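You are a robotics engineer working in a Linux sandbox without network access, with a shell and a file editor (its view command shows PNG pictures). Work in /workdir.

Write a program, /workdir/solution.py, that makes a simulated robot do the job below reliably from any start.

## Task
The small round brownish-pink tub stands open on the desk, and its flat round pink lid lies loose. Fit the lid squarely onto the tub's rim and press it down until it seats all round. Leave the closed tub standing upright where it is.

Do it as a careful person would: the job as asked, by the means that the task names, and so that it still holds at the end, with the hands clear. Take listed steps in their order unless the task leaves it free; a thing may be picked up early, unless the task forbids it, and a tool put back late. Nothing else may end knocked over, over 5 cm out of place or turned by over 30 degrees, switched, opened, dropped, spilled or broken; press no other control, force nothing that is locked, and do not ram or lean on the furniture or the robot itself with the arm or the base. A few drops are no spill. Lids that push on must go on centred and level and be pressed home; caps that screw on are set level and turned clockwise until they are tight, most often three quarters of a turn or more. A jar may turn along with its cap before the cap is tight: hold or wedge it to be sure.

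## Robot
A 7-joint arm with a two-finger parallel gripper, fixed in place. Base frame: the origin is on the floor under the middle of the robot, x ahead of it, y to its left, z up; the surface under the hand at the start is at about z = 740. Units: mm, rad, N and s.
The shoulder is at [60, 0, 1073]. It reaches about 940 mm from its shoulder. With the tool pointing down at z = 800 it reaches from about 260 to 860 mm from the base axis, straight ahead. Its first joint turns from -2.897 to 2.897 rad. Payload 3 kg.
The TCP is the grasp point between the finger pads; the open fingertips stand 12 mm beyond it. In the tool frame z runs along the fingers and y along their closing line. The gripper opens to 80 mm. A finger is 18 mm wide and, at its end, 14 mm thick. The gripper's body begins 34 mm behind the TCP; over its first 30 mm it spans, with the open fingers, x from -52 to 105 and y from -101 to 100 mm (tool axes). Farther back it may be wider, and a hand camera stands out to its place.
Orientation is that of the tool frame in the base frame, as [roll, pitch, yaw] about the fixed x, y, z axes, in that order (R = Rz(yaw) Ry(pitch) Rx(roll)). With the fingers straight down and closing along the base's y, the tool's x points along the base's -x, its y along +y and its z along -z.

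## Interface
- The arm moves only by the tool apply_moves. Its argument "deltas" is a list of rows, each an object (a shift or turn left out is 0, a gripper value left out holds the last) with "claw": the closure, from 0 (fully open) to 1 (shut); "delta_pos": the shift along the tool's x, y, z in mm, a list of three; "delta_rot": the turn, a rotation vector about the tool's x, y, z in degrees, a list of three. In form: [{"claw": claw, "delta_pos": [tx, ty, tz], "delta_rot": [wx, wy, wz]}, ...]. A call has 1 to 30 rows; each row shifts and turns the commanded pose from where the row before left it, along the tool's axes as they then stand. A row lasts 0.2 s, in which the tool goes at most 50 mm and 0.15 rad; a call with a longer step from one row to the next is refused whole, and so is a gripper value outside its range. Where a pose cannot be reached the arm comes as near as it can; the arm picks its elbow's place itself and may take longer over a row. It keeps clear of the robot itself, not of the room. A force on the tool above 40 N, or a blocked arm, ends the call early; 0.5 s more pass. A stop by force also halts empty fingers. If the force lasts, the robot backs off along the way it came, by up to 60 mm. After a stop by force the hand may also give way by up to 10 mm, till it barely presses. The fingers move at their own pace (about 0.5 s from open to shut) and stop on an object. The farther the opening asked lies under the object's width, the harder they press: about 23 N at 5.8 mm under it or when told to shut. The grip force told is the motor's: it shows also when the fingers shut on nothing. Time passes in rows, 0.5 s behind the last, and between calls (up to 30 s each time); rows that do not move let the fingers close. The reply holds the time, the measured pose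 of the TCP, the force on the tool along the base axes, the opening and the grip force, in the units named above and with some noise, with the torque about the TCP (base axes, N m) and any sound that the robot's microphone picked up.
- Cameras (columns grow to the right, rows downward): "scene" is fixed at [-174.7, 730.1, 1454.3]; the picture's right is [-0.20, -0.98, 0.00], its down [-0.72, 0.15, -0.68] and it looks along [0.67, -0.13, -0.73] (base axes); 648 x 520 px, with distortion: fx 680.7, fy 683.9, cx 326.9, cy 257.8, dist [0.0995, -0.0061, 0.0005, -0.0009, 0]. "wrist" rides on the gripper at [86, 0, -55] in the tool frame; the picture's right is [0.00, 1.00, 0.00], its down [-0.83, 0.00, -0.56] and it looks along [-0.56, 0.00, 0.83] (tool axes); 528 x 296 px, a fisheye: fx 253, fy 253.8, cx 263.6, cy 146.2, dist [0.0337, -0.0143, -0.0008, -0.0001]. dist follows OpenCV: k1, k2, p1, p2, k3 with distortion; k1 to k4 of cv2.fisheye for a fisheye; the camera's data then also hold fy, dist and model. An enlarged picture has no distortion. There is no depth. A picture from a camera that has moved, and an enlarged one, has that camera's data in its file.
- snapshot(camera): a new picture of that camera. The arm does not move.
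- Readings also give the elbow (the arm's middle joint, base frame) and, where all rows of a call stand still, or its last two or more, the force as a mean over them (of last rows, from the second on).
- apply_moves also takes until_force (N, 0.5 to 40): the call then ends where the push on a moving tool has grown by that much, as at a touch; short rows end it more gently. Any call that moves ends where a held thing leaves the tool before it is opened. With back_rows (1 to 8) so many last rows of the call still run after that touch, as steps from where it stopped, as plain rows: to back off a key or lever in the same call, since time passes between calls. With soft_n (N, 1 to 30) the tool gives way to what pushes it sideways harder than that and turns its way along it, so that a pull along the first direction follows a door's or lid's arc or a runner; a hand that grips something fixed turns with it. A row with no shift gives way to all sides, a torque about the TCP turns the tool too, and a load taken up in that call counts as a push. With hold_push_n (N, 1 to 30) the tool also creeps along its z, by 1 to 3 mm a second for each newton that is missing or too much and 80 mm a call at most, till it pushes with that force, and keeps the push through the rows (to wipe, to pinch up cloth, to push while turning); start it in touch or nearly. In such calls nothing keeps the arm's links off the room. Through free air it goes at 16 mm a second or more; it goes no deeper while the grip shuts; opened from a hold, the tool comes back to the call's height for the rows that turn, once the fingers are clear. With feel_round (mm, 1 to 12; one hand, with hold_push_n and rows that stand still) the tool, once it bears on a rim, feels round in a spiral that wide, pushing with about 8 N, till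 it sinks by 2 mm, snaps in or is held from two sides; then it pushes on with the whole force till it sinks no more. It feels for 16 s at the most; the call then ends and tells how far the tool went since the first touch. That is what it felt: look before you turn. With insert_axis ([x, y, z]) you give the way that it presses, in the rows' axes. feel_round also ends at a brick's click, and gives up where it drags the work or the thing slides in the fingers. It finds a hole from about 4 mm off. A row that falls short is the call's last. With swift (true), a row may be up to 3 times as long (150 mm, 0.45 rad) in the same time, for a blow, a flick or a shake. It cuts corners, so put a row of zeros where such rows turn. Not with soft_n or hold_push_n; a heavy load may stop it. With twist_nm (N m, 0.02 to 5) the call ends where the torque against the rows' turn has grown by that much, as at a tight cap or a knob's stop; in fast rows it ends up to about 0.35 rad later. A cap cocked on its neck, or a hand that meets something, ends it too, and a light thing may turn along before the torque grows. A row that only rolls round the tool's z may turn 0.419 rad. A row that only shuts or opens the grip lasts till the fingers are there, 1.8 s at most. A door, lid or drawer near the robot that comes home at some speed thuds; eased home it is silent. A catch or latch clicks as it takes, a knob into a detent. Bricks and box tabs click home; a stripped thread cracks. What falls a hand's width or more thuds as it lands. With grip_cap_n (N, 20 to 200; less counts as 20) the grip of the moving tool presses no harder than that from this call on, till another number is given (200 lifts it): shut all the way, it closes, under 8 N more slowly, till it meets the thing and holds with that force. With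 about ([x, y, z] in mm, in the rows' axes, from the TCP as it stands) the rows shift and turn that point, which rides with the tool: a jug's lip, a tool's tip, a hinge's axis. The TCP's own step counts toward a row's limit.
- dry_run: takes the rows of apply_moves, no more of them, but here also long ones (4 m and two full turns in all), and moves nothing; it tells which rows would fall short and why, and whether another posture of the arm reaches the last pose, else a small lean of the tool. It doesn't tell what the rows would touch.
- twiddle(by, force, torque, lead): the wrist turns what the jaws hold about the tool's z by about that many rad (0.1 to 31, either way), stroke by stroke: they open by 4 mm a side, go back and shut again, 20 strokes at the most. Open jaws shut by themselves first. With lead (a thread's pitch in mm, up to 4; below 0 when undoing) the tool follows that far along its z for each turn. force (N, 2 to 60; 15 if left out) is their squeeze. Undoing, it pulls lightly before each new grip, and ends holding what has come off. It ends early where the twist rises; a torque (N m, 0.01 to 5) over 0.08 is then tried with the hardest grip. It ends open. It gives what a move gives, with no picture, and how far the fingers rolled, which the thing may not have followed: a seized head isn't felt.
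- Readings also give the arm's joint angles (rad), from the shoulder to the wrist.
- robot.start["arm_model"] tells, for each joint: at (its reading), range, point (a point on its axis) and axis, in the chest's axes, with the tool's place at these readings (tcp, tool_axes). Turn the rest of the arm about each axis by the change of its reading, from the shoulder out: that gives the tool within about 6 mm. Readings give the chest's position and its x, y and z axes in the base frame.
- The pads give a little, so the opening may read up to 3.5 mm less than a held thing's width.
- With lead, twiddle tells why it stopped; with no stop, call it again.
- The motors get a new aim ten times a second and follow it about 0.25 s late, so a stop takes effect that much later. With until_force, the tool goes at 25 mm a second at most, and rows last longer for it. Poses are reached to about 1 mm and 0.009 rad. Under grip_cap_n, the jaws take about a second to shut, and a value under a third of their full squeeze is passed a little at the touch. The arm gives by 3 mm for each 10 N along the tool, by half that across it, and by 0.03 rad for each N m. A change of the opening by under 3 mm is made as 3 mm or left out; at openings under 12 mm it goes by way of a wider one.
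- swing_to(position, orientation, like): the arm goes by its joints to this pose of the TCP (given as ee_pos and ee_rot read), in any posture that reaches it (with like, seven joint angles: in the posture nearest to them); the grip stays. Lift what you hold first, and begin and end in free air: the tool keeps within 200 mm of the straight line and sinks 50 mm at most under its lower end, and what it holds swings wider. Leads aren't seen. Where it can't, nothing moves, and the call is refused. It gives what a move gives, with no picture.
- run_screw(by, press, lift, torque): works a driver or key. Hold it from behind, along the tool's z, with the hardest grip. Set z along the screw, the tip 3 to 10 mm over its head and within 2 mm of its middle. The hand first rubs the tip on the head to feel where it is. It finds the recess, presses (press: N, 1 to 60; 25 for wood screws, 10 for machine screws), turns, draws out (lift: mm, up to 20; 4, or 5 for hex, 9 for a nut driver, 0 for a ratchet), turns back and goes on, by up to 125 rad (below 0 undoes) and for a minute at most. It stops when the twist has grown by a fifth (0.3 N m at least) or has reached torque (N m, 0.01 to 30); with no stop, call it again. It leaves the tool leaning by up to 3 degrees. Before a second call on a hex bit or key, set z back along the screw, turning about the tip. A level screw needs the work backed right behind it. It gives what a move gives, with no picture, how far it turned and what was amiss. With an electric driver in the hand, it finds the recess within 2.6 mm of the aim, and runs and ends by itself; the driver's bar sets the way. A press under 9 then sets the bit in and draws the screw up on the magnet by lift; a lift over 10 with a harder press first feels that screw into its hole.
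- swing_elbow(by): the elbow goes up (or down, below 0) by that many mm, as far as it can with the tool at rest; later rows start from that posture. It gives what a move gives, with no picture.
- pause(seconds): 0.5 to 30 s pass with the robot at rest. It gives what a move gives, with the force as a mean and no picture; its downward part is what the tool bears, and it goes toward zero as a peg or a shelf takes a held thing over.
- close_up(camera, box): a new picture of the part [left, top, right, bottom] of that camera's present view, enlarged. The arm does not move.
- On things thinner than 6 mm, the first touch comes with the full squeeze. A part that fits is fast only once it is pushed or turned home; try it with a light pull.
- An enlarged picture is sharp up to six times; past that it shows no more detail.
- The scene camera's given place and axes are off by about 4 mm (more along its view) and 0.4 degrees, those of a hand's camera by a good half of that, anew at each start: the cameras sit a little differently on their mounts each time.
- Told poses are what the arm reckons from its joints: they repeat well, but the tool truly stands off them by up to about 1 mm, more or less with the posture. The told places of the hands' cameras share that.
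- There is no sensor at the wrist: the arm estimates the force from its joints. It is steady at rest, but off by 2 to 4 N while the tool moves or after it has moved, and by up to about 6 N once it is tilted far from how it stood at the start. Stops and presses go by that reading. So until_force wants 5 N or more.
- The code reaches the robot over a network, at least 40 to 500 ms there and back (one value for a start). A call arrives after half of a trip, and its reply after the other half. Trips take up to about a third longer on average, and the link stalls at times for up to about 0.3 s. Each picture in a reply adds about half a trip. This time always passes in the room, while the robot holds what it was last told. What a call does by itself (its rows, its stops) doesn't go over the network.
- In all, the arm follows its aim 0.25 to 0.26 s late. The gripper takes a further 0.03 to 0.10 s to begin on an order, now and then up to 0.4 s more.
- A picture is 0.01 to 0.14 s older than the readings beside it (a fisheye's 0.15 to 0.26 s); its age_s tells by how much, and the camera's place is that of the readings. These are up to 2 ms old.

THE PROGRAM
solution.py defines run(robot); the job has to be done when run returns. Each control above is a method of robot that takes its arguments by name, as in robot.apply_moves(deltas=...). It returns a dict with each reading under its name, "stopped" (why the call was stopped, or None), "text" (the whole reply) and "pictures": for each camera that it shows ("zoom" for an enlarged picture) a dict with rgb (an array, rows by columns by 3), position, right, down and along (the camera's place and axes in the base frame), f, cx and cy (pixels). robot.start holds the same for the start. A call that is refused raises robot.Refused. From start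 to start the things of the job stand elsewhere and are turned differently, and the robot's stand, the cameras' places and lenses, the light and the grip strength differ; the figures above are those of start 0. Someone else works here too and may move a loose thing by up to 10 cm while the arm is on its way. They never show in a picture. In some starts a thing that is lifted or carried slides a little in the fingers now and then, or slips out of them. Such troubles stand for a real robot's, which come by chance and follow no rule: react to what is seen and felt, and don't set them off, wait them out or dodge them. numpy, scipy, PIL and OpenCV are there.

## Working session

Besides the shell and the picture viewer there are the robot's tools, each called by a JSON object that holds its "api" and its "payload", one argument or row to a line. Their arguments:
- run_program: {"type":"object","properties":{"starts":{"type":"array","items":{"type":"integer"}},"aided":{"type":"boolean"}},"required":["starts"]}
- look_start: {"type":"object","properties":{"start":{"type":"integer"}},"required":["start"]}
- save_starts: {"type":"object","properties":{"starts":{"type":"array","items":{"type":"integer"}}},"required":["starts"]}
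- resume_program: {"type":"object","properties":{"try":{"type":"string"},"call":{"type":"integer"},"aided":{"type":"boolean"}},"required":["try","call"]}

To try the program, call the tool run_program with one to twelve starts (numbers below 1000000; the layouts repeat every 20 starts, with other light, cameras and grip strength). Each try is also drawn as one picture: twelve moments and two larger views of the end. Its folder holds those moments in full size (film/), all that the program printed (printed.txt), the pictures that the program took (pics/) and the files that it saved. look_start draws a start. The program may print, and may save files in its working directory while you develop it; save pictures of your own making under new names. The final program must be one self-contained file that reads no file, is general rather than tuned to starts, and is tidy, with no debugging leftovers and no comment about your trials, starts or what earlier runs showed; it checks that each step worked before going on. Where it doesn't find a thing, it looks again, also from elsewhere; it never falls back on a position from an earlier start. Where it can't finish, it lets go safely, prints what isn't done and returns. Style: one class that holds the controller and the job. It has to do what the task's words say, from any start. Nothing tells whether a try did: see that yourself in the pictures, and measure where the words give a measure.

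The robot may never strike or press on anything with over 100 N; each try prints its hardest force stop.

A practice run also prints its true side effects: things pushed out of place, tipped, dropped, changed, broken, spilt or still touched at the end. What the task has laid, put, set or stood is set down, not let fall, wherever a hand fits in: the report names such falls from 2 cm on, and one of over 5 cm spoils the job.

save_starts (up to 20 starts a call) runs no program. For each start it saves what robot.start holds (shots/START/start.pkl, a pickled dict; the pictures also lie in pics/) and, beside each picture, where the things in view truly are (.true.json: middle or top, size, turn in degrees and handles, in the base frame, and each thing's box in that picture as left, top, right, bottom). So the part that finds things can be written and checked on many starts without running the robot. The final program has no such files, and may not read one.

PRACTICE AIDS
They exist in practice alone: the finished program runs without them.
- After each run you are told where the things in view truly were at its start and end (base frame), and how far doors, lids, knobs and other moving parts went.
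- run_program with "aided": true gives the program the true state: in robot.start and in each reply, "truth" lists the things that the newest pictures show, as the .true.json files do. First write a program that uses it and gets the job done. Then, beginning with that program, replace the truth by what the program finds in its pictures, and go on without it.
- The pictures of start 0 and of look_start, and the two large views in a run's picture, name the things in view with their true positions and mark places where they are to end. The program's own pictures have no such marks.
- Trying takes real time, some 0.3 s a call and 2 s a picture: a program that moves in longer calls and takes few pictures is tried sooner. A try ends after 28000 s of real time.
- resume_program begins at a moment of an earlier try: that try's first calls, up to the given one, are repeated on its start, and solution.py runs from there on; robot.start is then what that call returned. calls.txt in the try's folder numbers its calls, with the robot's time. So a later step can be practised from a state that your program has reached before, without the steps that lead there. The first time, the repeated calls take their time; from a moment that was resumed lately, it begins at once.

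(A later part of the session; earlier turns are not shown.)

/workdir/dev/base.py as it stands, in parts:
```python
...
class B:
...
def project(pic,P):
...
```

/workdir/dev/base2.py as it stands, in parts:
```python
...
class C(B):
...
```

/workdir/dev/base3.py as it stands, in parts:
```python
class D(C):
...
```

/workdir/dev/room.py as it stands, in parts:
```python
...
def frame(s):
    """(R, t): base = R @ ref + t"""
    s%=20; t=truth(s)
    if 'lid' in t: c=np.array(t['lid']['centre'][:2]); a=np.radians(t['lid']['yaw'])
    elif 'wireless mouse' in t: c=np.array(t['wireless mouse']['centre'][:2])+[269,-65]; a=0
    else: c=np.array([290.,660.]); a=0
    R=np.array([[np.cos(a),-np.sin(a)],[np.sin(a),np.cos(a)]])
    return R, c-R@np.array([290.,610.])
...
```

{"api": "run_program", "payload": {
  "starts": [20,22,23,24,26,27,31,32,33,36,37,38],
  "aided": true
}}

```text
start 20: the program ran to its end; ended at 12 s after 17 calls; force stops 0; side effects: none; picture: runs/006_start20/film.png
truly, at the start (base frame, mm): small tub middle [339.0, 817.0, 756.0], turned 81.0 degrees; wire nippers handle middle [417.0, 682.0, 746.0], turned to -0.0 degrees (shut 0.0, open 32.0); lid middle [290.0, 710.0, 745.0], turned 0.0 degrees; wire nippers middle [396.0, 694.0, 746.0], turned 0.0 degrees
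truly, at the end (base frame, mm): small tub middle [339.0, 817.0, 756.0], turned 81.0 degrees; case screw middle [386.0, 769.0, 743.0], turned 0.0 degrees; lid middle [290.0, 710.0, 745.0], turned 0.0 degrees; wire nippers middle [396.0, 694.0, 746.0], turned 0.0 degrees; wire nippers handle middle [417.0, 682.0, 746.0], turned to -0.0 degrees (shut 0.0, open 32.0); small pliers middle [446.0, 899.0, 747.0], turned 0.0 degrees; small pliers handle middle [479.0, 891.0, 754.0], turned to 0.0 degrees (shut 0.0, open 32.0); combination pliers middle [499.0, 894.0, 746.0], turned 0.0 degrees; combination pliers handle middle [521.0, 871.0, 746.0], turned to 0.0 degrees (shut 0.0, open 32.0); long screwdriver middle [549.0, 902.0, 753.0], turned -175.0 degrees; long-handled pliers handle middle [460.0, 952.0, 745.0], turned to 0.0 degrees (shut 0.0, open 32.0); bottom front fan rotor middle [192.0, 922.0, 869.0], turned to -0.0 degrees (shut 0.0, open 360.0); long-handled pliers middle [455.0, 1000.0, 745.0], turned 0.0 degrees; middle front fan rotor middle [192.0, 923.0, 988.0], turned to -0.0 degrees (shut 0.0, open 360.0); right mouse button middle [35.0, 801.0, 766.0], slid to -0.0 (shut 0.0, open 1.0); wireless mouse middle [21.0, 775.0, 761.0], turned -1.0 degrees
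truly, parts that move: wire nippers handle turns from 0 (shut) to 32 (open) degrees: -0 at the start, -0 to -0 on the way, -0 at the end; middle front fan rotor turns from 0 (shut) to 360 (open) degrees: -0 at the start, -0 to -0 on the way, -0 at the end; bottom front fan rotor turns from 0 (shut) to 360 (open) degrees: -0 at the start, -0 to -0 on the way, -0 at the end; glass side door turns from 0 (shut) to 110 (open) degrees: -0 at the start, -0 to -0 on the way, -0 at the end; small pliers handle turns from 0 (shut) to 32 (open) degrees: 0 at the start, 0 to 0 on the way, 0 at the end; combination pliers handle turns from 0 (shut) to 32 (open) degrees: 0 at the start, 0 to 0 on the way, 0 at the end; right mouse button slides from 0 (shut) to 1 (open) mm: -0 at the start, -0 to -0 on the way, -0 at the end; scroll wheel turns from 0 (shut) to 360 (open) degrees: -0 at the start, -0 to -0 on the way, -0 at the end
swing [ 1.26  0.27 -0.    2.18  1.35  0.38  1.32] [1.065, 0.272, 0.209, 2.187, 1.297, 0.342, 1.347] None
[1.176, 1.018, 0.075, 1.353, 1.066, 0.279, 1.688]

start 22: the program ran to its end; ended at 16 s after 17 calls; force stops 0; side effects: none; picture: runs/006_start22/film.png
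truly, at the start (base frame, mm): small tub middle [320.0, 773.0, 756.0], turned -108.0 degrees; glass side door middle [22.0, 766.0, 1027.0], turned to -0.0 degrees (shut 0.0, open 110.0); wireless mouse middle [21.0, 675.0, 761.0], turned -1.0 degrees; right mouse button middle [35.0, 701.0, 766.0], slid to -0.0 (shut 0.0, open 1.0); scroll wheel middle [21.0, 706.0, 767.0], turned to -0.0 degrees (shut 0.0, open 360.0); lid middle [290.0, 610.0, 745.0], turned 0.0 degrees; left mouse button middle [7.0, 702.0, 766.0], slid to -0.0 (shut 0.0, open 1.0); middle front fan rotor middle [192.0, 823.0, 988.0], turned to -0.0 degrees (shut 0.0, open 360.0); work mat middle [-25.0, 714.0, 741.0], turned 0.0 degrees; bottom front fan rotor middle [192.0, 822.0, 869.0], turned to -0.0 degrees (shut 0.0, open 360.0); wire nippers middle [396.0, 594.0, 746.0], turned 0.0 degrees; wire nippers handle middle [417.0, 582.0, 746.0], turned to -0.0 degrees (shut 0.0, open 32.0)
truly, at the end (base frame, mm): small tub middle [320.0, 773.0, 756.0], turned -108.0 degrees; case screw middle [386.0, 669.0, 743.0], turned 0.0 degrees; small pliers middle [446.0, 799.0, 747.0], turned 0.0 degrees; lid middle [290.0, 610.0, 745.0], turned 0.0 degrees; wire nippers middle [396.0, 594.0, 746.0], turned 0.0 degrees; small pliers handle middle [479.0, 791.0, 754.0], turned to 0.0 degrees (shut 0.0, open 32.0); wire nippers handle middle [417.0, 582.0, 746.0], turned to -0.0 degrees (shut 0.0, open 32.0); combination pliers middle [499.0, 794.0, 746.0], turned 0.0 degrees; long-handled pliers handle middle [460.0, 852.0, 745.0], turned to 0.0 degrees (shut 0.0, open 32.0); combination pliers handle middle [521.0, 771.0, 746.0], turned to 0.0 degrees (shut 0.0, open 32.0); long screwdriver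 middle [549.0, 802.0, 753.0], turned -175.0 degrees; long-handled pliers middle [455.0, 900.0, 745.0], turned 0.0 degrees; front panel plug middle [404.0, 957.0, 820.0], turned -7.0 degrees; front panel lead middle [404.0, 957.0, 943.0]; tape roll middle [546.0, 929.0, 746.0], turned 0.0 degrees; right mouse button middle [35.0, 701.0, 766.0], slid to -0.0 (shut 0.0, open 1.0)
truly, parts that move: glass side door turns from 0 (shut) to 110 (open) degrees: -0 at the start, -0 to -0 on the way, -0 at the end; right mouse button slides from 0 (shut) to 1 (open) mm: -0 at the start, -0 to -0 on the way, -0 at the end; scroll wheel turns from 0 (shut) to 360 (open) degrees: -0 at the start, -0 to -0 on the way, -0 at the end; left mouse button slides from 0 (shut) to 1 (open) mm: -0 at the start, -0 to -0 on the way, -0 at the end; middle front fan rotor turns from 0 (shut) to 360 (open) degrees: -0 at the start, -0 to -0 on the way, -0 at the end; bottom front fan rotor turns from 0 (shut) to 360 (open) degrees: -0 at the start, -0 to -0 on the way, -0 at the end; wire nippers handle turns from 0 (shut) to 32 (open) degrees: -0 at the start, -0 to -0 on the way, -0 at the end; small pliers handle turns from 0 (shut) to 32 (open) degrees: 0 at the start, 0 to 0 on the way, 0 at the end
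swing [ 1.22  0.05 -0.    2.47  1.52  0.37  1.14] [1.189, 0.051, 0.033, 2.466, 1.517, 0.37, 1.15] None
[1.155, 0.944, -0.026, 1.429, 1.152, 0.604, 1.323]

start 23: the program ran to its end; ended at 15 s after 17 calls; force stops 0; side effects: none; picture: runs/006_start23/film.png
truly, at the start (base frame, mm): small tub middle [758.0, 352.0, 756.0], turned -5.0 degrees; wire nippers handle middle [707.0, 117.0, 746.0], turned to -0.0 degrees (shut 0.0, open 32.0); lid middle [636.0, 227.0, 745.0], turned -45.0 degrees; wire nippers middle [700.0, 140.0, 746.0], turned -45.0 degrees
truly, at the end (base frame, mm): small tub middle [758.0, 352.0, 756.0], turned -5.0 degrees; small pliers middle [880.0, 250.0, 747.0], turned -45.0 degrees; lid middle [636.0, 227.0, 745.0], turned -45.0 degrees; wire nippers middle [700.0, 140.0, 746.0], turned -45.0 degrees; small pliers handle middle [898.0, 221.0, 754.0], turned to 0.0 degrees (shut 0.0, open 32.0); combination pliers middle [914.0, 209.0, 746.0], turned -45.0 degrees; long-handled pliers handle middle [927.0, 278.0, 745.0], turned to 0.0 degrees (shut 0.0, open 32.0); wire nippers handle middle [707.0, 117.0, 746.0], turned to -0.0 degrees (shut 0.0, open 32.0); combination pliers handle middle [914.0, 177.0, 746.0], turned to 0.0 degrees (shut 0.0, open 32.0); long-handled pliers middle [958.0, 315.0, 745.0], turned -45.0 degrees; long screwdriver middle [956.0, 179.0, 753.0], turned 140.0 degrees; front panel plug middle [962.0, 391.0, 820.0], turned -52.0 degrees; tape roll middle [1043.0, 271.0, 746.0], turned -45.0 degrees; right mouse button middle [521.0, 471.0, 766.0], slid to -0.0 (shut 0.0, open 1.0); scroll wheel middle [514.0, 484.0, 767.0], turned to -0.0 degrees (shut 0.0, open 360.0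); wireless mouse middle [492.0, 463.0, 761.0], turned -46.0 degrees
truly, parts that move: wire nippers handle turns from 0 (shut) to 32 (open) degrees: -0 at the start, -0 to -0 on the way, -0 at the end; right mouse button slides from 0 (shut) to 1 (open) mm: -0 at the start, -0 to -0 on the way, -0 at the end; left mouse button slides from 0 (shut) to 1 (open) mm: -0 at the start, -0 to -0 on the way, -0 at the end; glass side door turns from 0 (shut) to 110 (open) degrees: -0 at the start, -0 to -0 on the way, -0 at the end; computer power button slides from 0 (shut) to 2 (open) mm: -0 at the start, -0 to -0 on the way, -0 at the end; reset button slides from 0 (shut) to 2 (open) mm: -0 at the start, -0 to -0 on the way, -0 at the end; small pliers handle turns from 0 (shut) to 32 (open) degrees: 0 at the start, 0 to 0 on the way, 0 at the end; scroll wheel turns from 0 (shut) to 360 (open) degrees: -0 at the start, -0 to -0 on the way, -0 at the end
swing [ 0.39 -0.03 -0.    2.56  1.56  0.37  1.1 ] [0.251, -0.031, 0.141, 2.562, 1.559, 0.368, 1.114] None
[0.229, 0.939, 0.091, 1.422, 0.92, 0.759, 1.218]

start 24: the program ran to its end; ended at 21 s after 17 calls; force stops 0; side effects: none; picture: runs/006_start24/film.png
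truly, at the start (base frame, mm): small tub middle [781.0, 352.0, 756.0], turned -140.0 degrees; glass side door middle [521.0, 491.0, 1027.0], turned to -0.0 degrees (shut 0.0, open 110.0); cooler fan rotor middle [602.0, 548.0, 1071.0], turned to 0.0 degrees (shut 0.0, open 360.0); rear fan rotor middle [498.0, 661.0, 1106.0], turned to 0.0 degrees (shut 0.0, open 360.0); computer tower middle [606.0, 549.0, 969.0], turned -53.0 degrees; left mouse button middle [466.0, 456.0, 766.0], slid to -0.0 (shut 0.0, open 1.0); scroll wheel middle [479.0, 449.0, 767.0], turned to -0.0 degrees (shut 0.0, open 360.0); wireless mouse middle [456.0, 427.0, 761.0], turned -46.0 degrees; right mouse button middle [486.0, 436.0, 766.0], slid to -0.0 (shut 0.0, open 1.0); video plug middle [496.0, 706.0, 970.0], turned 37.0 degrees; work mat middle [451.0, 487.0, 741.0], turned -45.0 degrees; short video lead middle [457.0, 750.0, 965.0]; cable ferrite middle [427.0, 779.0, 956.0], turned -45.0 degrees; keypad dot key middle [347.0, 699.0, 763.0], slid to -0.0 (shut 0.0, open 4.0); keypad enter key middle [367.0, 705.0, 763.0], slid to -0.0 (shut 0.0, open 4.0); keypad zero key middle [319.0, 705.0, 763.0], slid to -0.0 (shut 0.0, open 4.0)
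truly, at the end (base frame, mm): small tub middle [781.0, 352.0, 756.0], turned -140.0 degrees; small pliers middle [845.0, 214.0, 747.0], turned -45.0 degrees; long-handled pliers handle middle [892.0, 242.0, 745.0], turned to 0.0 degrees (shut 0.0, open 32.0); small pliers handle middle [862.0, 185.0, 754.0], turned to 0.0 degrees (shut 0.0, open 32.0); case screw middle [711.0, 165.0, 743.0], turned -45.0 degrees; long-handled pliers middle [923.0, 280.0, 745.0], turned -45.0 degrees; combination pliers middle [879.0, 174.0, 746.0], turned -45.0 degrees; front panel plug middle [927.0, 356.0, 820.0], turned -52.0 degrees; combination pliers handle middle [878.0, 142.0, 746.0], turned to 0.0 degrees (shut 0.0, open 32.0); lid middle [601.0, 191.0, 745.0], turned -45.0 degrees; wire nippers middle [665.0, 105.0, 746.0], turned -45.0 degrees; front panel lead middle [927.0, 356.0, 943.0]; long screwdriver middle [920.0, 143.0, 753.0], turned 140.0 degrees; wire nippers handle middle [671.0, 81.0, 746.0], turned to -0.0 degrees (shut 0.0, open 32.0); tape roll middle [1008.0, 235.0, 746.0], turned -45.0 degrees; empty computer case middle [913.0, 476.0, 950.0], turned -52.0 degrees
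truly, parts that move: glass side door turns from 0 (shut) to 110 (open) degrees: -0 at the start, -0 to -0 on the way, -0 at the end; cooler fan rotor turns from 0 (shut) to 360 (open) degrees: 0 at the start, 0 to 0 on the way, 0 at the end; rear fan rotor turns from 0 (shut) to 360 (open) degrees: 0 at the start, 0 to 0 on the way, 0 at the end; left mouse button slides from 0 (shut) to 1 (open) mm: -0 at the start, -0 to -0 on the way, -0 at the end; scroll wheel turns from 0 (shut) to 360 (open) degrees: -0 at the start, -0 to -0 on the way, -0 at the end; right mouse button slides from 0 (shut) to 1 (open) mm: -0 at the start, -0 to -0 on the way, -0 at the end; keypad dot key slides from 0 (shut) to 4 (open) mm: -0 at the start, -0 to -0 on the way, -0 at the end; keypad enter key slides from 0 (shut) to 4 (open) mm: -0 at the start, -0 to -0 on the way, -0 at the end
swing [ 0.36 -0.15 -0.    2.7   1.6   0.37  1.06] [0.651, -0.162, -0.29, 2.7, 1.576, 0.325, 1.068] None
[0.478, 1.03, -0.295, 1.285, 1.22, 0.956, 1.182]

start 26: the program ran to its end; ended at 16 s after 17 calls; force stops 0; side effects: none; picture: runs/006_start26/film.png
truly, at the start (base frame, mm): small tub middle [762.0, 419.0, 756.0], turned 109.0 degrees; cleaning dish middle [467.0, -339.0, 758.0], turned -45.0 degrees; spares box middle [856.0, -134.0, 830.0], turned -135.0 degrees; lid middle [580.0, -453.0, 883.0], turned -135.0 degrees; wire nippers handle middle [742.0, 223.0, 746.0], turned to -0.0 degrees (shut 0.0, open 32.0); alcohol bottle middle [580.0, -453.0, 814.0], turned -135.0 degrees
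truly, at the end (base frame, mm): small tub middle [762.0, 419.0, 756.0], turned 109.0 degrees; case screw middle [781.0, 307.0, 743.0], turned -45.0 degrees; lid middle [672.0, 332.0, 745.0], turned -45.0 degrees; wire nippers middle [736.0, 246.0, 746.0], turned -45.0 degrees; wire nippers handle middle [742.0, 223.0, 746.0], turned to -0.0 degrees (shut 0.0, open 32.0); small pliers middle [916.0, 355.0, 747.0], turned -45.0 degrees; small pliers handle middle [933.0, 327.0, 754.0], turned to 0.0 degrees (shut 0.0, open 32.0); combination pliers middle [950.0, 315.0, 746.0], turned -45.0 degrees; bottom front fan rotor middle [752.0, 551.0, 869.0], turned to -0.0 degrees (shut 0.0, open 360.0); combination pliers handle middle [949.0, 283.0, 746.0], turned to 0.0 degrees (shut 0.0, open 32.0); long-handled pliers handle middle [963.0, 384.0, 745.0], turned to 0.0 degrees (shut 0.0, open 32.0); long screwdriver middle [991.0, 285.0, 753.0], turned 140.0 degrees; long-handled pliers middle [993.0, 421.0, 745.0], turned -45.0 degrees; middle front fan rotor middle [754.0, 552.0, 988.0], turned to -0.0 degrees (shut 0.0, open 360.0); front panel plug middle [997.0, 497.0, 820.0], turned -52.0 degrees; right mouse button middle [556.0, 577.0, 766.0], slid to -0.0 (shut 0.0, open 1.0)
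truly, parts that move: wire nippers handle turns from 0 (shut) to 32 (open) degrees: -0 at the start, -0 to -0 on the way, -0 at the end; middle front fan rotor turns from 0 (shut) to 360 (open) degrees: -0 at the start, -0 to -0 on the way, -0 at the end; bottom front fan rotor turns from 0 (shut) to 360 (open) degrees: -0 at the start, -0 to -0 on the way, -0 at the end; right mouse button slides from 0 (shut) to 1 (open) mm: -0 at the start, -0 to -0 on the way, -0 at the end; scroll wheel turns from 0 (shut) to 360 (open) degrees: -0 at the start, -0 to -0 on the way, -0 at the end; left mouse button slides from 0 (shut) to 1 (open) mm: -0 at the start, -0 to -0 on the way, -0 at the end; glass side door turns from 0 (shut) to 110 (open) degrees: -0 at the start, -0 to -0 on the way, -0 at the end; top front fan rotor turns from 0 (shut) to 360 (open) degrees: -0 at the start, -0 to -0 on the way, -0 at the end
swing [ 0.51  0.15 -0.    2.33  1.45  0.37  1.22] [0.374, 0.155, 0.14, 2.335, 1.428, 0.351, 1.23] None
[0.365, 0.949, 0.089, 1.429, 1.035, 0.553, 1.372]

start 27: the program ran to its end; ended at 15 s after 17 calls; force stops 0; side effects: none; picture: runs/006_start27/film.png
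truly, at the start (base frame, mm): small tub middle [275.0, 688.0, 756.0], turned 163.0 degrees; glass side door middle [22.0, 766.0, 1027.0], turned to -0.0 degrees (shut 0.0, open 110.0); wireless mouse middle [21.0, 675.0, 761.0], turned -1.0 degrees; computer power button middle [171.0, 785.0, 1198.0], slid to -0.0 (shut 0.0, open 2.0); right mouse button middle [35.0, 701.0, 766.0], slid to -0.0 (shut 0.0, open 1.0); scroll wheel middle [21.0, 706.0, 767.0], turned to -0.0 degrees (shut 0.0, open 360.0); left mouse button middle [7.0, 702.0, 766.0], slid to -0.0 (shut 0.0, open 1.0); lid middle [290.0, 610.0, 745.0], turned 0.0 degrees; middle front fan rotor middle [192.0, 823.0, 988.0], turned to -0.0 degrees (shut 0.0, open 360.0); work mat middle [-25.0, 714.0, 741.0], turned 0.0 degrees; bottom front fan rotor middle [192.0, 822.0, 869.0], turned to -0.0 degrees (shut 0.0, open 360.0)
truly, at the end (base frame, mm): small tub middle [275.0, 688.0, 756.0], turned 163.0 degrees; lid middle [290.0, 610.0, 745.0], turned 0.0 degrees; case screw middle [386.0, 669.0, 743.0], turned 0.0 degrees; wire nippers middle [396.0, 594.0, 746.0], turned 0.0 degrees; wire nippers handle middle [417.0, 582.0, 746.0], turned to -0.0 degrees (shut 0.0, open 32.0); small pliers middle [446.0, 799.0, 747.0], turned 0.0 degrees; small pliers handle middle [479.0, 791.0, 754.0], turned to 0.0 degrees (shut 0.0, open 32.0); combination pliers middle [499.0, 794.0, 746.0], turned 0.0 degrees; bottom front fan rotor middle [192.0, 822.0, 869.0], turned to -0.0 degrees (shut 0.0, open 360.0); combination pliers handle middle [521.0, 771.0, 746.0], turned to 0.0 degrees (shut 0.0, open 32.0); long screwdriver middle [549.0, 802.0, 753.0], turned -175.0 degrees; long-handled pliers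 handle middle [460.0, 852.0, 745.0], turned to 0.0 degrees (shut 0.0, open 32.0); long-handled pliers middle [455.0, 900.0, 745.0], turned 0.0 degrees; middle front fan rotor middle [192.0, 823.0, 988.0], turned to -0.0 degrees (shut 0.0, open 360.0); right mouse button middle [35.0, 701.0, 766.0], slid to -0.0 (shut 0.0, open 1.0); wireless mouse middle [21.0, 675.0, 761.0], turned -1.0 degrees
truly, parts that move: glass side door turns from 0 (shut) to 110 (open) degrees: -0 at the start, -0 to -0 on the way, -0 at the end; computer power button slides from 0 (shut) to 2 (open) mm: -0 at the start, -0 to -0 on the way, -0 at the end; right mouse button slides from 0 (shut) to 1 (open) mm: -0 at the start, -0 to -0 on the way, -0 at the end; scroll wheel turns from 0 (shut) to 360 (open) degrees: -0 at the start, -0 to -0 on the way, -0 at the end; left mouse button slides from 0 (shut) to 1 (open) mm: -0 at the start, -0 to -0 on the way, -0 at the end; middle front fan rotor turns from 0 (shut) to 360 (open) degrees: -0 at the start, -0 to -0 on the way, -0 at the end; bottom front fan rotor turns from 0 (shut) to 360 (open) degrees: -0 at the start, -0 to -0 on the way, -0 at the end; wire nippers handle turns from 0 (shut) to 32 (open) degrees: -0 at the start, -0 to -0 on the way, -0 at the end
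swing [ 1.22  0.05 -0.    2.47  1.52  0.37  1.15] [1.21, 0.049, 0.014, 2.466, 1.525, 0.37, 1.136] None
[1.101, 0.813, -0.035, 1.632, 1.056, 0.827, 1.019]

start 31: the program ran to its end; ended at 20 s after 17 calls; force stops 0; side effects: none; picture: runs/006_start31/film.png
truly, at the start (base frame, mm): small tub middle [465.0, 599.0, 756.0], turned -169.0 degrees; cleaning dish middle [570.0, -10.0, 758.0], turned 0.0 degrees; lid middle [730.0, -10.0, 883.0], turned -90.0 degrees; alcohol bottle middle [730.0, -10.0, 814.0], turned -90.0 degrees; spares box middle [700.0, 410.0, 830.0], turned -90.0 degrees; felt screen wiper middle [570.0, -170.0, 755.0], turned 80.0 degrees; spray bottle middle [730.0, -170.0, 875.0], turned -90.0 degrees; parcel middle [690.0, 470.0, 1187.0], turned -90.0 degrees
truly, at the end (base frame, mm): small tub middle [465.0, 599.0, 756.0], turned -169.0 degrees; wire nippers handle middle [367.0, 582.0, 746.0], turned to -0.0 degrees (shut 0.0, open 32.0); wire nippers middle [346.0, 594.0, 746.0], turned 0.0 degrees; case screw middle [336.0, 669.0, 743.0], turned 0.0 degrees; long screwdriver middle [499.0, 802.0, 753.0], turned -175.0 degrees; lid middle [240.0, 610.0, 745.0], turned 0.0 degrees; combination pliers middle [449.0, 794.0, 746.0], turned 0.0 degrees; combination pliers handle middle [471.0, 771.0, 746.0], turned to 0.0 degrees (shut 0.0, open 32.0); small pliers handle middle [429.0, 791.0, 754.0], turned to 0.0 degrees (shut 0.0, open 32.0); small pliers middle [396.0, 799.0, 747.0], turned 0.0 degrees; long-handled pliers handle middle [410.0, 852.0, 745.0], turned to 0.0 degrees (shut 0.0, open 32.0); long-handled pliers middle [405.0, 900.0, 745.0], turned 0.0 degrees; short black lead barrel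 plug middle [642.0, 806.0, 788.0], turned 0.0 degrees; memory stick middle [579.0, 869.0, 787.0], turned -86.0 degrees; tape roll middle [496.0, 929.0, 746.0], turned 0.0 degrees; spares box middle [700.0, 410.0, 830.0], turned -90.0 degrees
truly, parts that move: wire nippers handle turns from 0 (shut) to 32 (open) degrees: -0 at the start, -0 to -0 on the way, -0 at the end; computer power button slides from 0 (shut) to 2 (open) mm: -0 at the start, -0 to -0 on the way, -0 at the end; reset button slides from 0 (shut) to 2 (open) mm: -0 at the start, -0 to -0 on the way, -0 at the end; combination pliers handle turns from 0 (shut) to 32 (open) degrees: 0 at the start, 0 to 0 on the way, 0 at the end; right mouse button slides from 0 (shut) to 1 (open) mm: -0 at the start, -0 to -0 on the way, -0 at the end; scroll wheel turns from 0 (shut) to 360 (open) degrees: -0 at the start, -0 to -0 on the way, -0 at the end; left mouse button slides from 0 (shut) to 1 (open) mm: -0 at the start, -0 to -0 on the way, -0 at the end; glass side door turns from 0 (shut) to 110 (open) degrees: -0 at the start, -0 to -0 on the way, -0 at the end
swing [ 1.27  0.01  0.    2.51 -1.54  0.37 -1.12] [0.723, 0.01, 0.55, 2.515, -1.552, 0.377, -1.114] None
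[0.841, 0.798, 0.356, 1.724, -1.407, 0.846, -0.993]

start 32: the program ran to its end; ended at 12 s after 17 calls; force stops 0; side effects: none; picture: runs/006_start32/film.png
truly, at the start (base frame, mm): small tub middle [285.0, 773.0, 756.0], turned 61.0 degrees; wireless mouse middle [21.0, 725.0, 761.0], turned -1.0 degrees; right mouse button middle [35.0, 751.0, 766.0], slid to -0.0 (shut 0.0, open 1.0); lid middle [290.0, 660.0, 745.0], turned 0.0 degrees; scroll wheel middle [21.0, 756.0, 767.0], turned to -0.0 degrees (shut 0.0, open 360.0); left mouse button middle [7.0, 752.0, 766.0], slid to -0.0 (shut 0.0, open 1.0); glass side door middle [22.0, 816.0, 1027.0], turned to -0.0 degrees (shut 0.0, open 110.0); work mat middle [-25.0, 764.0, 741.0], turned 0.0 degrees; wire nippers middle [396.0, 644.0, 746.0], turned 0.0 degrees; wire nippers handle middle [417.0, 632.0, 746.0], turned to -0.0 degrees (shut 0.0, open 32.0); bottom front fan rotor middle [192.0, 872.0, 869.0], turned to -0.0 degrees (shut 0.0, open 360.0)
truly, at the end (base frame, mm): small tub middle [285.0, 773.0, 756.0], turned 61.0 degrees; lid middle [290.0, 660.0, 745.0], turned 0.0 degrees; case screw middle [386.0, 719.0, 743.0], turned 0.0 degrees; wire nippers middle [396.0, 644.0, 746.0], turned 0.0 degrees; wire nippers handle middle [417.0, 632.0, 746.0], turned to -0.0 degrees (shut 0.0, open 32.0); small pliers middle [446.0, 849.0, 747.0], turned 0.0 degrees; small pliers handle middle [479.0, 841.0, 754.0], turned to 0.0 degrees (shut 0.0, open 32.0); combination pliers middle [499.0, 844.0, 746.0], turned 0.0 degrees; combination pliers handle middle [521.0, 821.0, 746.0], turned to 0.0 degrees (shut 0.0, open 32.0); long-handled pliers handle middle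 [460.0, 902.0, 745.0], turned to 0.0 degrees (shut 0.0, open 32.0); long screwdriver middle [549.0, 852.0, 753.0], turned -175.0 degrees; long-handled pliers middle [455.0, 950.0, 745.0], turned 0.0 degrees; right mouse button middle [35.0, 751.0, 766.0], slid to -0.0 (shut 0.0, open 1.0); front panel plug middle [404.0, 1007.0, 820.0], turned -7.0 degrees; wireless mouse middle [21.0, 725.0, 761.0], turned -1.0 degrees; scroll wheel middle [21.0, 756.0, 767.0], turned to -0.0 degrees (shut 0.0, open 360.0)
truly, parts that move: right mouse button slides from 0 (shut) to 1 (open) mm: -0 at the start, -0 to -0 on the way, -0 at the end; scroll wheel turns from 0 (shut) to 360 (open) degrees: -0 at the start, -0 to -0 on the way, -0 at the end; left mouse button slides from 0 (shut) to 1 (open) mm: -0 at the start, -0 to -0 on the way, -0 at the end; glass side door turns from 0 (shut) to 110 (open) degrees: -0 at the start, -0 to -0 on the way, -0 at the end; wire nippers handle turns from 0 (shut) to 32 (open) degrees: -0 at the start, -0 to -0 on the way, -0 at the end; bottom front fan rotor turns from 0 (shut) to 360 (open) degrees: -0 at the start, -0 to -0 on the way, -0 at the end; computer power button slides from 0 (shut) to 2 (open) mm: -0 at the start, -0 to -0 on the way, -0 at the end; reset button slides from 0 (shut) to 2 (open) mm: -0 at the start, -0 to -0 on the way, -0 at the end
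swing [ 1.25  0.16 -0.    2.33  1.44  0.37  1.23] [1.08, 0.162, 0.168, 2.327, 1.414, 0.356, 1.239] None
[1.075, 0.944, 0.108, 1.438, 0.988, 0.613, 1.316]

start 33: the program ran to its end; ended at 15 s after 17 calls; force stops 0; side effects: none; picture: runs/006_start33/film.png
truly, at the start (base frame, mm): small tub middle [825.0, 354.0, 756.0], turned -94.0 degrees; wire nippers handle middle [742.0, 152.0, 746.0], turned to -0.0 degrees (shut 0.0, open 32.0); wire nippers middle [736.0, 175.0, 746.0], turned -45.0 degrees; lid middle [672.0, 262.0, 745.0], turned -45.0 degrees
truly, at the end (base frame, mm): small tub middle [825.0, 354.0, 756.0], turned -94.0 degrees; case screw middle [781.0, 236.0, 743.0], turned -45.0 degrees; small pliers middle [916.0, 285.0, 747.0], turned -45.0 degrees; lid middle [672.0, 262.0, 745.0], turned -45.0 degrees; small pliers handle middle [933.0, 256.0, 754.0], turned to 0.0 degrees (shut 0.0, open 32.0); combination pliers middle [950.0, 244.0, 746.0], turned -45.0 degrees; long-handled pliers handle middle [963.0, 313.0, 745.0], turned to 0.0 degrees (shut 0.0, open 32.0); combination pliers handle middle [949.0, 212.0, 746.0], turned to 0.0 degrees (shut 0.0, open 32.0); long screwdriver middle [991.0, 214.0, 753.0], turned 140.0 degrees; long-handled pliers middle [993.0, 350.0, 745.0], turned -45.0 degrees; front panel plug middle [997.0, 426.0, 820.0], turned -52.0 degrees; front panel lead middle [997.0, 426.0, 943.0]; tape roll middle [1079.0, 306.0, 746.0], turned -45.0 degrees; memory stick middle [1095.0, 205.0, 787.0], turned -131.0 degrees; right mouse button middle [556.0, 506.0, 766.0], slid to -0.0 (shut 0.0, open 1.0); wireless mouse middle [527.0, 498.0, 761.0], turned -46.0 degrees
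truly, parts that move: wire nippers handle turns from 0 (shut) to 32 (open) degrees: -0 at the start, -0 to -0 on the way, -0 at the end; right mouse button slides from 0 (shut) to 1 (open) mm: -0 at the start, -0 to -0 on the way, -0 at the end; scroll wheel turns from 0 (shut) to 360 (open) degrees: -0 at the start, -0 to -0 on the way, -0 at the end; left mouse button slides from 0 (shut) to 1 (open) mm: -0 at the start, -0 to -0 on the way, -0 at the end; glass side door turns from 0 (shut) to 110 (open) degrees: -0 at the start, -0 to -0 on the way, -0 at the end; computer power button slides from 0 (shut) to 2 (open) mm: -0 at the start, -0 to -0 on the way, -0 at the end; reset button slides from 0 (shut) to 2 (open) mm: -0 at the start, -0 to -0 on the way, -0 at the end; small pliers handle turns from 0 (shut) to 32 (open) degrees: 0 at the start, 0 to 0 on the way, 0 at the end
swing [ 0.42  0.08 -0.    2.43  1.5   0.37  1.17] [0.25, 0.086, 0.168, 2.424, 1.496, 0.363, 1.166] None
[0.288, 1.005, 0.084, 1.344, 1.009, 0.503, 1.489]

start 36: the program ran to its end; ended at 19 s after 17 calls; force stops 0; side effects: none; picture: runs/006_start36/film.png
truly, at the start (base frame, mm): small tub middle [863.0, 364.0, 756.0], turned -67.0 degrees; lid middle [707.0, 226.0, 745.0], turned -45.0 degrees; wire nippers handle middle [777.0, 117.0, 746.0], turned to -0.0 degrees (shut 0.0, open 32.0); wire nippers middle [771.0, 140.0, 746.0], turned -45.0 degrees
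truly, at the end (base frame, mm): small tub middle [863.0, 364.0, 756.0], turned -67.0 degrees; small pliers middle [951.0, 249.0, 747.0], turned -45.0 degrees; small pliers handle middle [968.0, 221.0, 754.0], turned to 0.0 degrees (shut 0.0, open 32.0); long-handled pliers handle middle [998.0, 278.0, 745.0], turned to 0.0 degrees (shut 0.0, open 32.0); combination pliers middle [985.0, 209.0, 746.0], turned -45.0 degrees; wire nippers middle [771.0, 140.0, 746.0], turned -45.0 degrees; long-handled pliers middle [1029.0, 315.0, 745.0], turned -45.0 degrees; combination pliers handle middle [984.0, 177.0, 746.0], turned to 0.0 degrees (shut 0.0, open 32.0); wire nippers handle middle [777.0, 117.0, 746.0], turned to -0.0 degrees (shut 0.0, open 32.0); front panel plug middle [1033.0, 391.0, 820.0], turned -52.0 degrees; long screwdriver middle [1027.0, 179.0, 753.0], turned 140.0 degrees; front panel lead middle [1033.0, 391.0, 943.0]; tape roll middle [1114.0, 271.0, 746.0], turned -45.0 degrees; wireless mouse middle [563.0, 462.0, 761.0], turned -46.0 degrees; empty computer case middle [1019.0, 511.0, 950.0], turned -52.0 degrees; work mat middle [557.0, 523.0, 741.0], turned -45.0 degrees
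truly, parts that move: wire nippers handle turns from 0 (shut) to 32 (open) degrees: -0 at the start, -0 to -0 on the way, -0 at the end; right mouse button slides from 0 (shut) to 1 (open) mm: -0 at the start, -0 to -0 on the way, -0 at the end; left mouse button slides from 0 (shut) to 1 (open) mm: -0 at the start, -0 to -0 on the way, -0 at the end; glass side door turns from 0 (shut) to 110 (open) degrees: -0 at the start, -0 to -0 on the way, -0 at the end; computer power button slides from 0 (shut) to 2 (open) mm: -0 at the start, -0 to -0 on the way, -0 at the end; reset button slides from 0 (shut) to 2 (open) mm: -0 at the start, -0 to -0 on the way, -0 at the end; small pliers handle turns from 0 (shut) to 32 (open) degrees: 0 at the start, 0 to 0 on the way, 0 at the end; scroll wheel turns from 0 (shut) to 360 (open) degrees: -0 at the start, -0 to -0 on the way, -0 at the end
swing [ 0.35  0.13 -0.    2.37  1.47  0.37  1.2 ] [0.278, 0.129, 0.075, 2.367, 1.466, 0.361, 1.196] None
[0.33, 1.138, 0.007, 1.101, 0.951, 0.586, 1.618]

start 37: the program ran to its end; ended at 16 s after 17 calls; force stops 0; side effects: none; picture: runs/006_start37/film.png
truly, at the start (base frame, mm): small tub middle [399.0, 734.0, 756.0], turned -114.0 degrees; glass side door middle [72.0, 766.0, 1027.0], turned to -0.0 degrees (shut 0.0, open 110.0); lid middle [340.0, 610.0, 745.0], turned 0.0 degrees; computer power button middle [221.0, 785.0, 1198.0], slid to -0.0 (shut 0.0, open 2.0); wireless mouse middle [71.0, 675.0, 761.0], turned -1.0 degrees; right mouse button middle [85.0, 701.0, 766.0], slid to -0.0 (shut 0.0, open 1.0); scroll wheel middle [71.0, 706.0, 767.0], turned to -0.0 degrees (shut 0.0, open 360.0); left mouse button middle [57.0, 702.0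, 766.0], slid to -0.0 (shut 0.0, open 1.0); reset button middle [228.0, 810.0, 1198.0], slid to -0.0 (shut 0.0, open 2.0)
truly, at the end (base frame, mm): small tub middle [399.0, 734.0, 756.0], turned -114.0 degrees; case screw middle [436.0, 669.0, 743.0], turned 0.0 degrees; wire nippers middle [446.0, 594.0, 746.0], turned 0.0 degrees; lid middle [340.0, 610.0, 745.0], turned 0.0 degrees; wire nippers handle middle [467.0, 582.0, 746.0], turned to -0.0 degrees (shut 0.0, open 32.0); small pliers middle [496.0, 799.0, 747.0], turned 0.0 degrees; small pliers handle middle [529.0, 791.0, 754.0], turned to 0.0 degrees (shut 0.0, open 32.0); combination pliers middle [549.0, 794.0, 746.0], turned 0.0 degrees; combination pliers handle middle [571.0, 771.0, 746.0], turned to 0.0 degrees (shut 0.0, open 32.0); long screwdriver middle [599.0, 802.0, 753.0], turned -175.0 degrees; long-handled pliers handle middle [510.0, 852.0, 745.0], turned to 0.0 degrees (shut 0.0, open 32.0); long-handled pliers middle [505.0, 900.0, 745.0], turned 0.0 degrees; front panel plug middle [454.0, 957.0, 820.0], turned -7.0 degrees; tape roll middle [596.0, 929.0, 746.0], turned 0.0 degrees; right mouse button middle [85.0, 701.0, 766.0], slid to -0.0 (shut 0.0, open 1.0); wireless mouse middle [71.0, 675.0, 761.0], turned -1.0 degrees
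truly, parts that move: glass side door turns from 0 (shut) to 110 (open) degrees: -0 at the start, -0 to -0 on the way, -0 at the end; computer power button slides from 0 (shut) to 2 (open) mm: -0 at the start, -0 to -0 on the way, -0 at the end; right mouse button slides from 0 (shut) to 1 (open) mm: -0 at the start, -0 to -0 on the way, -0 at the end; scroll wheel turns from 0 (shut) to 360 (open) degrees: -0 at the start, -0 to -0 on the way, -0 at the end; left mouse button slides from 0 (shut) to 1 (open) mm: -0 at the start, -0 to -0 on the way, -0 at the end; reset button slides from 0 (shut) to 2 (open) mm: -0 at the start, -0 to -0 on the way, -0 at the end; wire nippers handle turns from 0 (shut) to 32 (open) degrees: -0 at the start, -0 to -0 on the way, -0 at the end; small pliers handle turns from 0 (shut) to 32 (open) degrees: 0 at the start, 0 to 0 on the way, 0 at the end
swing [ 1.15  0.09 -0.    2.41  1.49  0.37  1.18] [1.262, 0.096, -0.112, 2.409, 1.504, 0.38, 1.168] None
[1.178, 0.894, -0.126, 1.536, 1.379, 0.489, 1.321]

start 38: the program ran to its end; ended at 17 s after 17 calls; force stops 0; side effects: none; picture: runs/006_start38/film.png
truly, at the start (base frame, mm): small tub middle [181.0, 789.0, 756.0], turned -4.0 degrees; lid middle [240.0, 710.0, 745.0], turned 0.0 degrees; wire nippers handle middle [367.0, 682.0, 746.0], turned to -0.0 degrees (shut 0.0, open 32.0); wire nippers middle [346.0, 694.0, 746.0], turned 0.0 degrees; case screw middle [336.0, 769.0, 743.0], turned 0.0 degrees
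truly, at the end (base frame, mm): small tub middle [181.0, 789.0, 756.0], turned -4.0 degrees; lid middle [240.0, 710.0, 745.0], turned 0.0 degrees; case screw middle [336.0, 769.0, 743.0], turned 0.0 degrees; wire nippers middle [346.0, 694.0, 746.0], turned 0.0 degrees; wire nippers handle middle [367.0, 682.0, 746.0], turned to -0.0 degrees (shut 0.0, open 32.0); right mouse button middle [-15.0, 801.0, 766.0], slid to -0.0 (shut 0.0, open 1.0); wireless mouse middle [-29.0, 775.0, 761.0], turned -1.0 degrees; scroll wheel middle [-29.0, 806.0, 767.0], turned to -0.0 degrees (shut 0.0, open 360.0); small pliers middle [396.0, 899.0, 747.0], turned 0.0 degrees; left mouse button middle [-43.0, 802.0, 766.0], slid to -0.0 (shut 0.0, open 1.0); small pliers handle middle [429.0, 891.0, 754.0], turned to 0.0 degrees (shut 0.0, open 32.0); combination pliers middle [449.0, 894.0, 746.0], turned 0.0 degrees; work mat middle [-75.0, 814.0, 741.0], turned 0.0 degrees; combination pliers handle middle [471.0, 871.0, 746.0], turned to 0.0 degrees (shut 0.0, open 32.0); long-handled pliers handle middle [410.0, 952.0, 745.0], turned to 0.0 degrees (shut 0.0, open 32.0); long screwdriver middle [499.0, 902.0, 753.0], turned -175.0 degrees
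truly, parts that move: wire nippers handle turns from 0 (shut) to 32 (open) degrees: -0 at the start, -0 to -0 on the way, -0 at the end; glass side door turns from 0 (shut) to 110 (open) degrees: -0 at the start, -0 to -0 on the way, -0 at the end; small pliers handle turns from 0 (shut) to 32 (open) degrees: 0 at the start, 0 to 0 on the way, 0 at the end; combination pliers handle turns from 0 (shut) to 32 (open) degrees: 0 at the start, 0 to 0 on the way, 0 at the end; right mouse button slides from 0 (shut) to 1 (open) mm: -0 at the start, -0 to -0 on the way, -0 at the end; scroll wheel turns from 0 (shut) to 360 (open) degrees: -0 at the start, -0 to -0 on the way, -0 at the end; left mouse button slides from 0 (shut) to 1 (open) mm: -0 at the start, -0 to -0 on the way, -0 at the end; long-handled pliers handle turns from 0 (shut) to 32 (open) degrees: 0 at the start, 0 to 0 on the way, 0 at the end
swing [ 1.33  0.24 -0.    2.22  1.38  0.38  1.29] [1.187, 0.239, 0.152, 2.227, 1.351, 0.347, 1.302] None
[1.241, 0.86, 0.19, 1.618, 1.241, 0.25, 1.363]
```

```bash
cd /workdir
cat > dev/maps.py <<'EOF'
import sys; sys.path.insert(0,'/workdir/dev')
from base import *; import room, pickle
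from PIL import Image
def load(s): return {d['tag']:d for d in pickle.load(open(f'/workdir/runs/006_start{s}/data.pkl','rb'))}
STARTS=[20,22,23,24,26,27,31,32,33,36,37,38]
def top(pic,s,step=2):
    R,t=room.frame(s)
    X,Y=np.meshgrid(np.arange(0,760,step),np.arange(1040,380,-step))
    P=np.stack([X,Y],-1)@R.T+t; P=np.concatenate([P,np.full(X.shape+(1,),740.)],-1)
    uv=project(pic,P.reshape(-1,3)).reshape(X.shape+(2,)).astype(np.float32)
    return cv2.remap(pic['rgb'],uv[...,0],uv[...,1],cv2.INTER_LINEAR)
if __name__=='__main__':
    rows=[]
    for s in (24,31,36,38):
        d=load(s); rows.append(np.hstack([top(d[t]['pic'],s) for t in 'ABDCE']))
    Image.fromarray((255*(np.vstack(rows)/255.)**.75).astype(np.uint8)).save('/workdir/tmp.png')
EOF
python3 dev/maps.py
```

```text
(no output)
```

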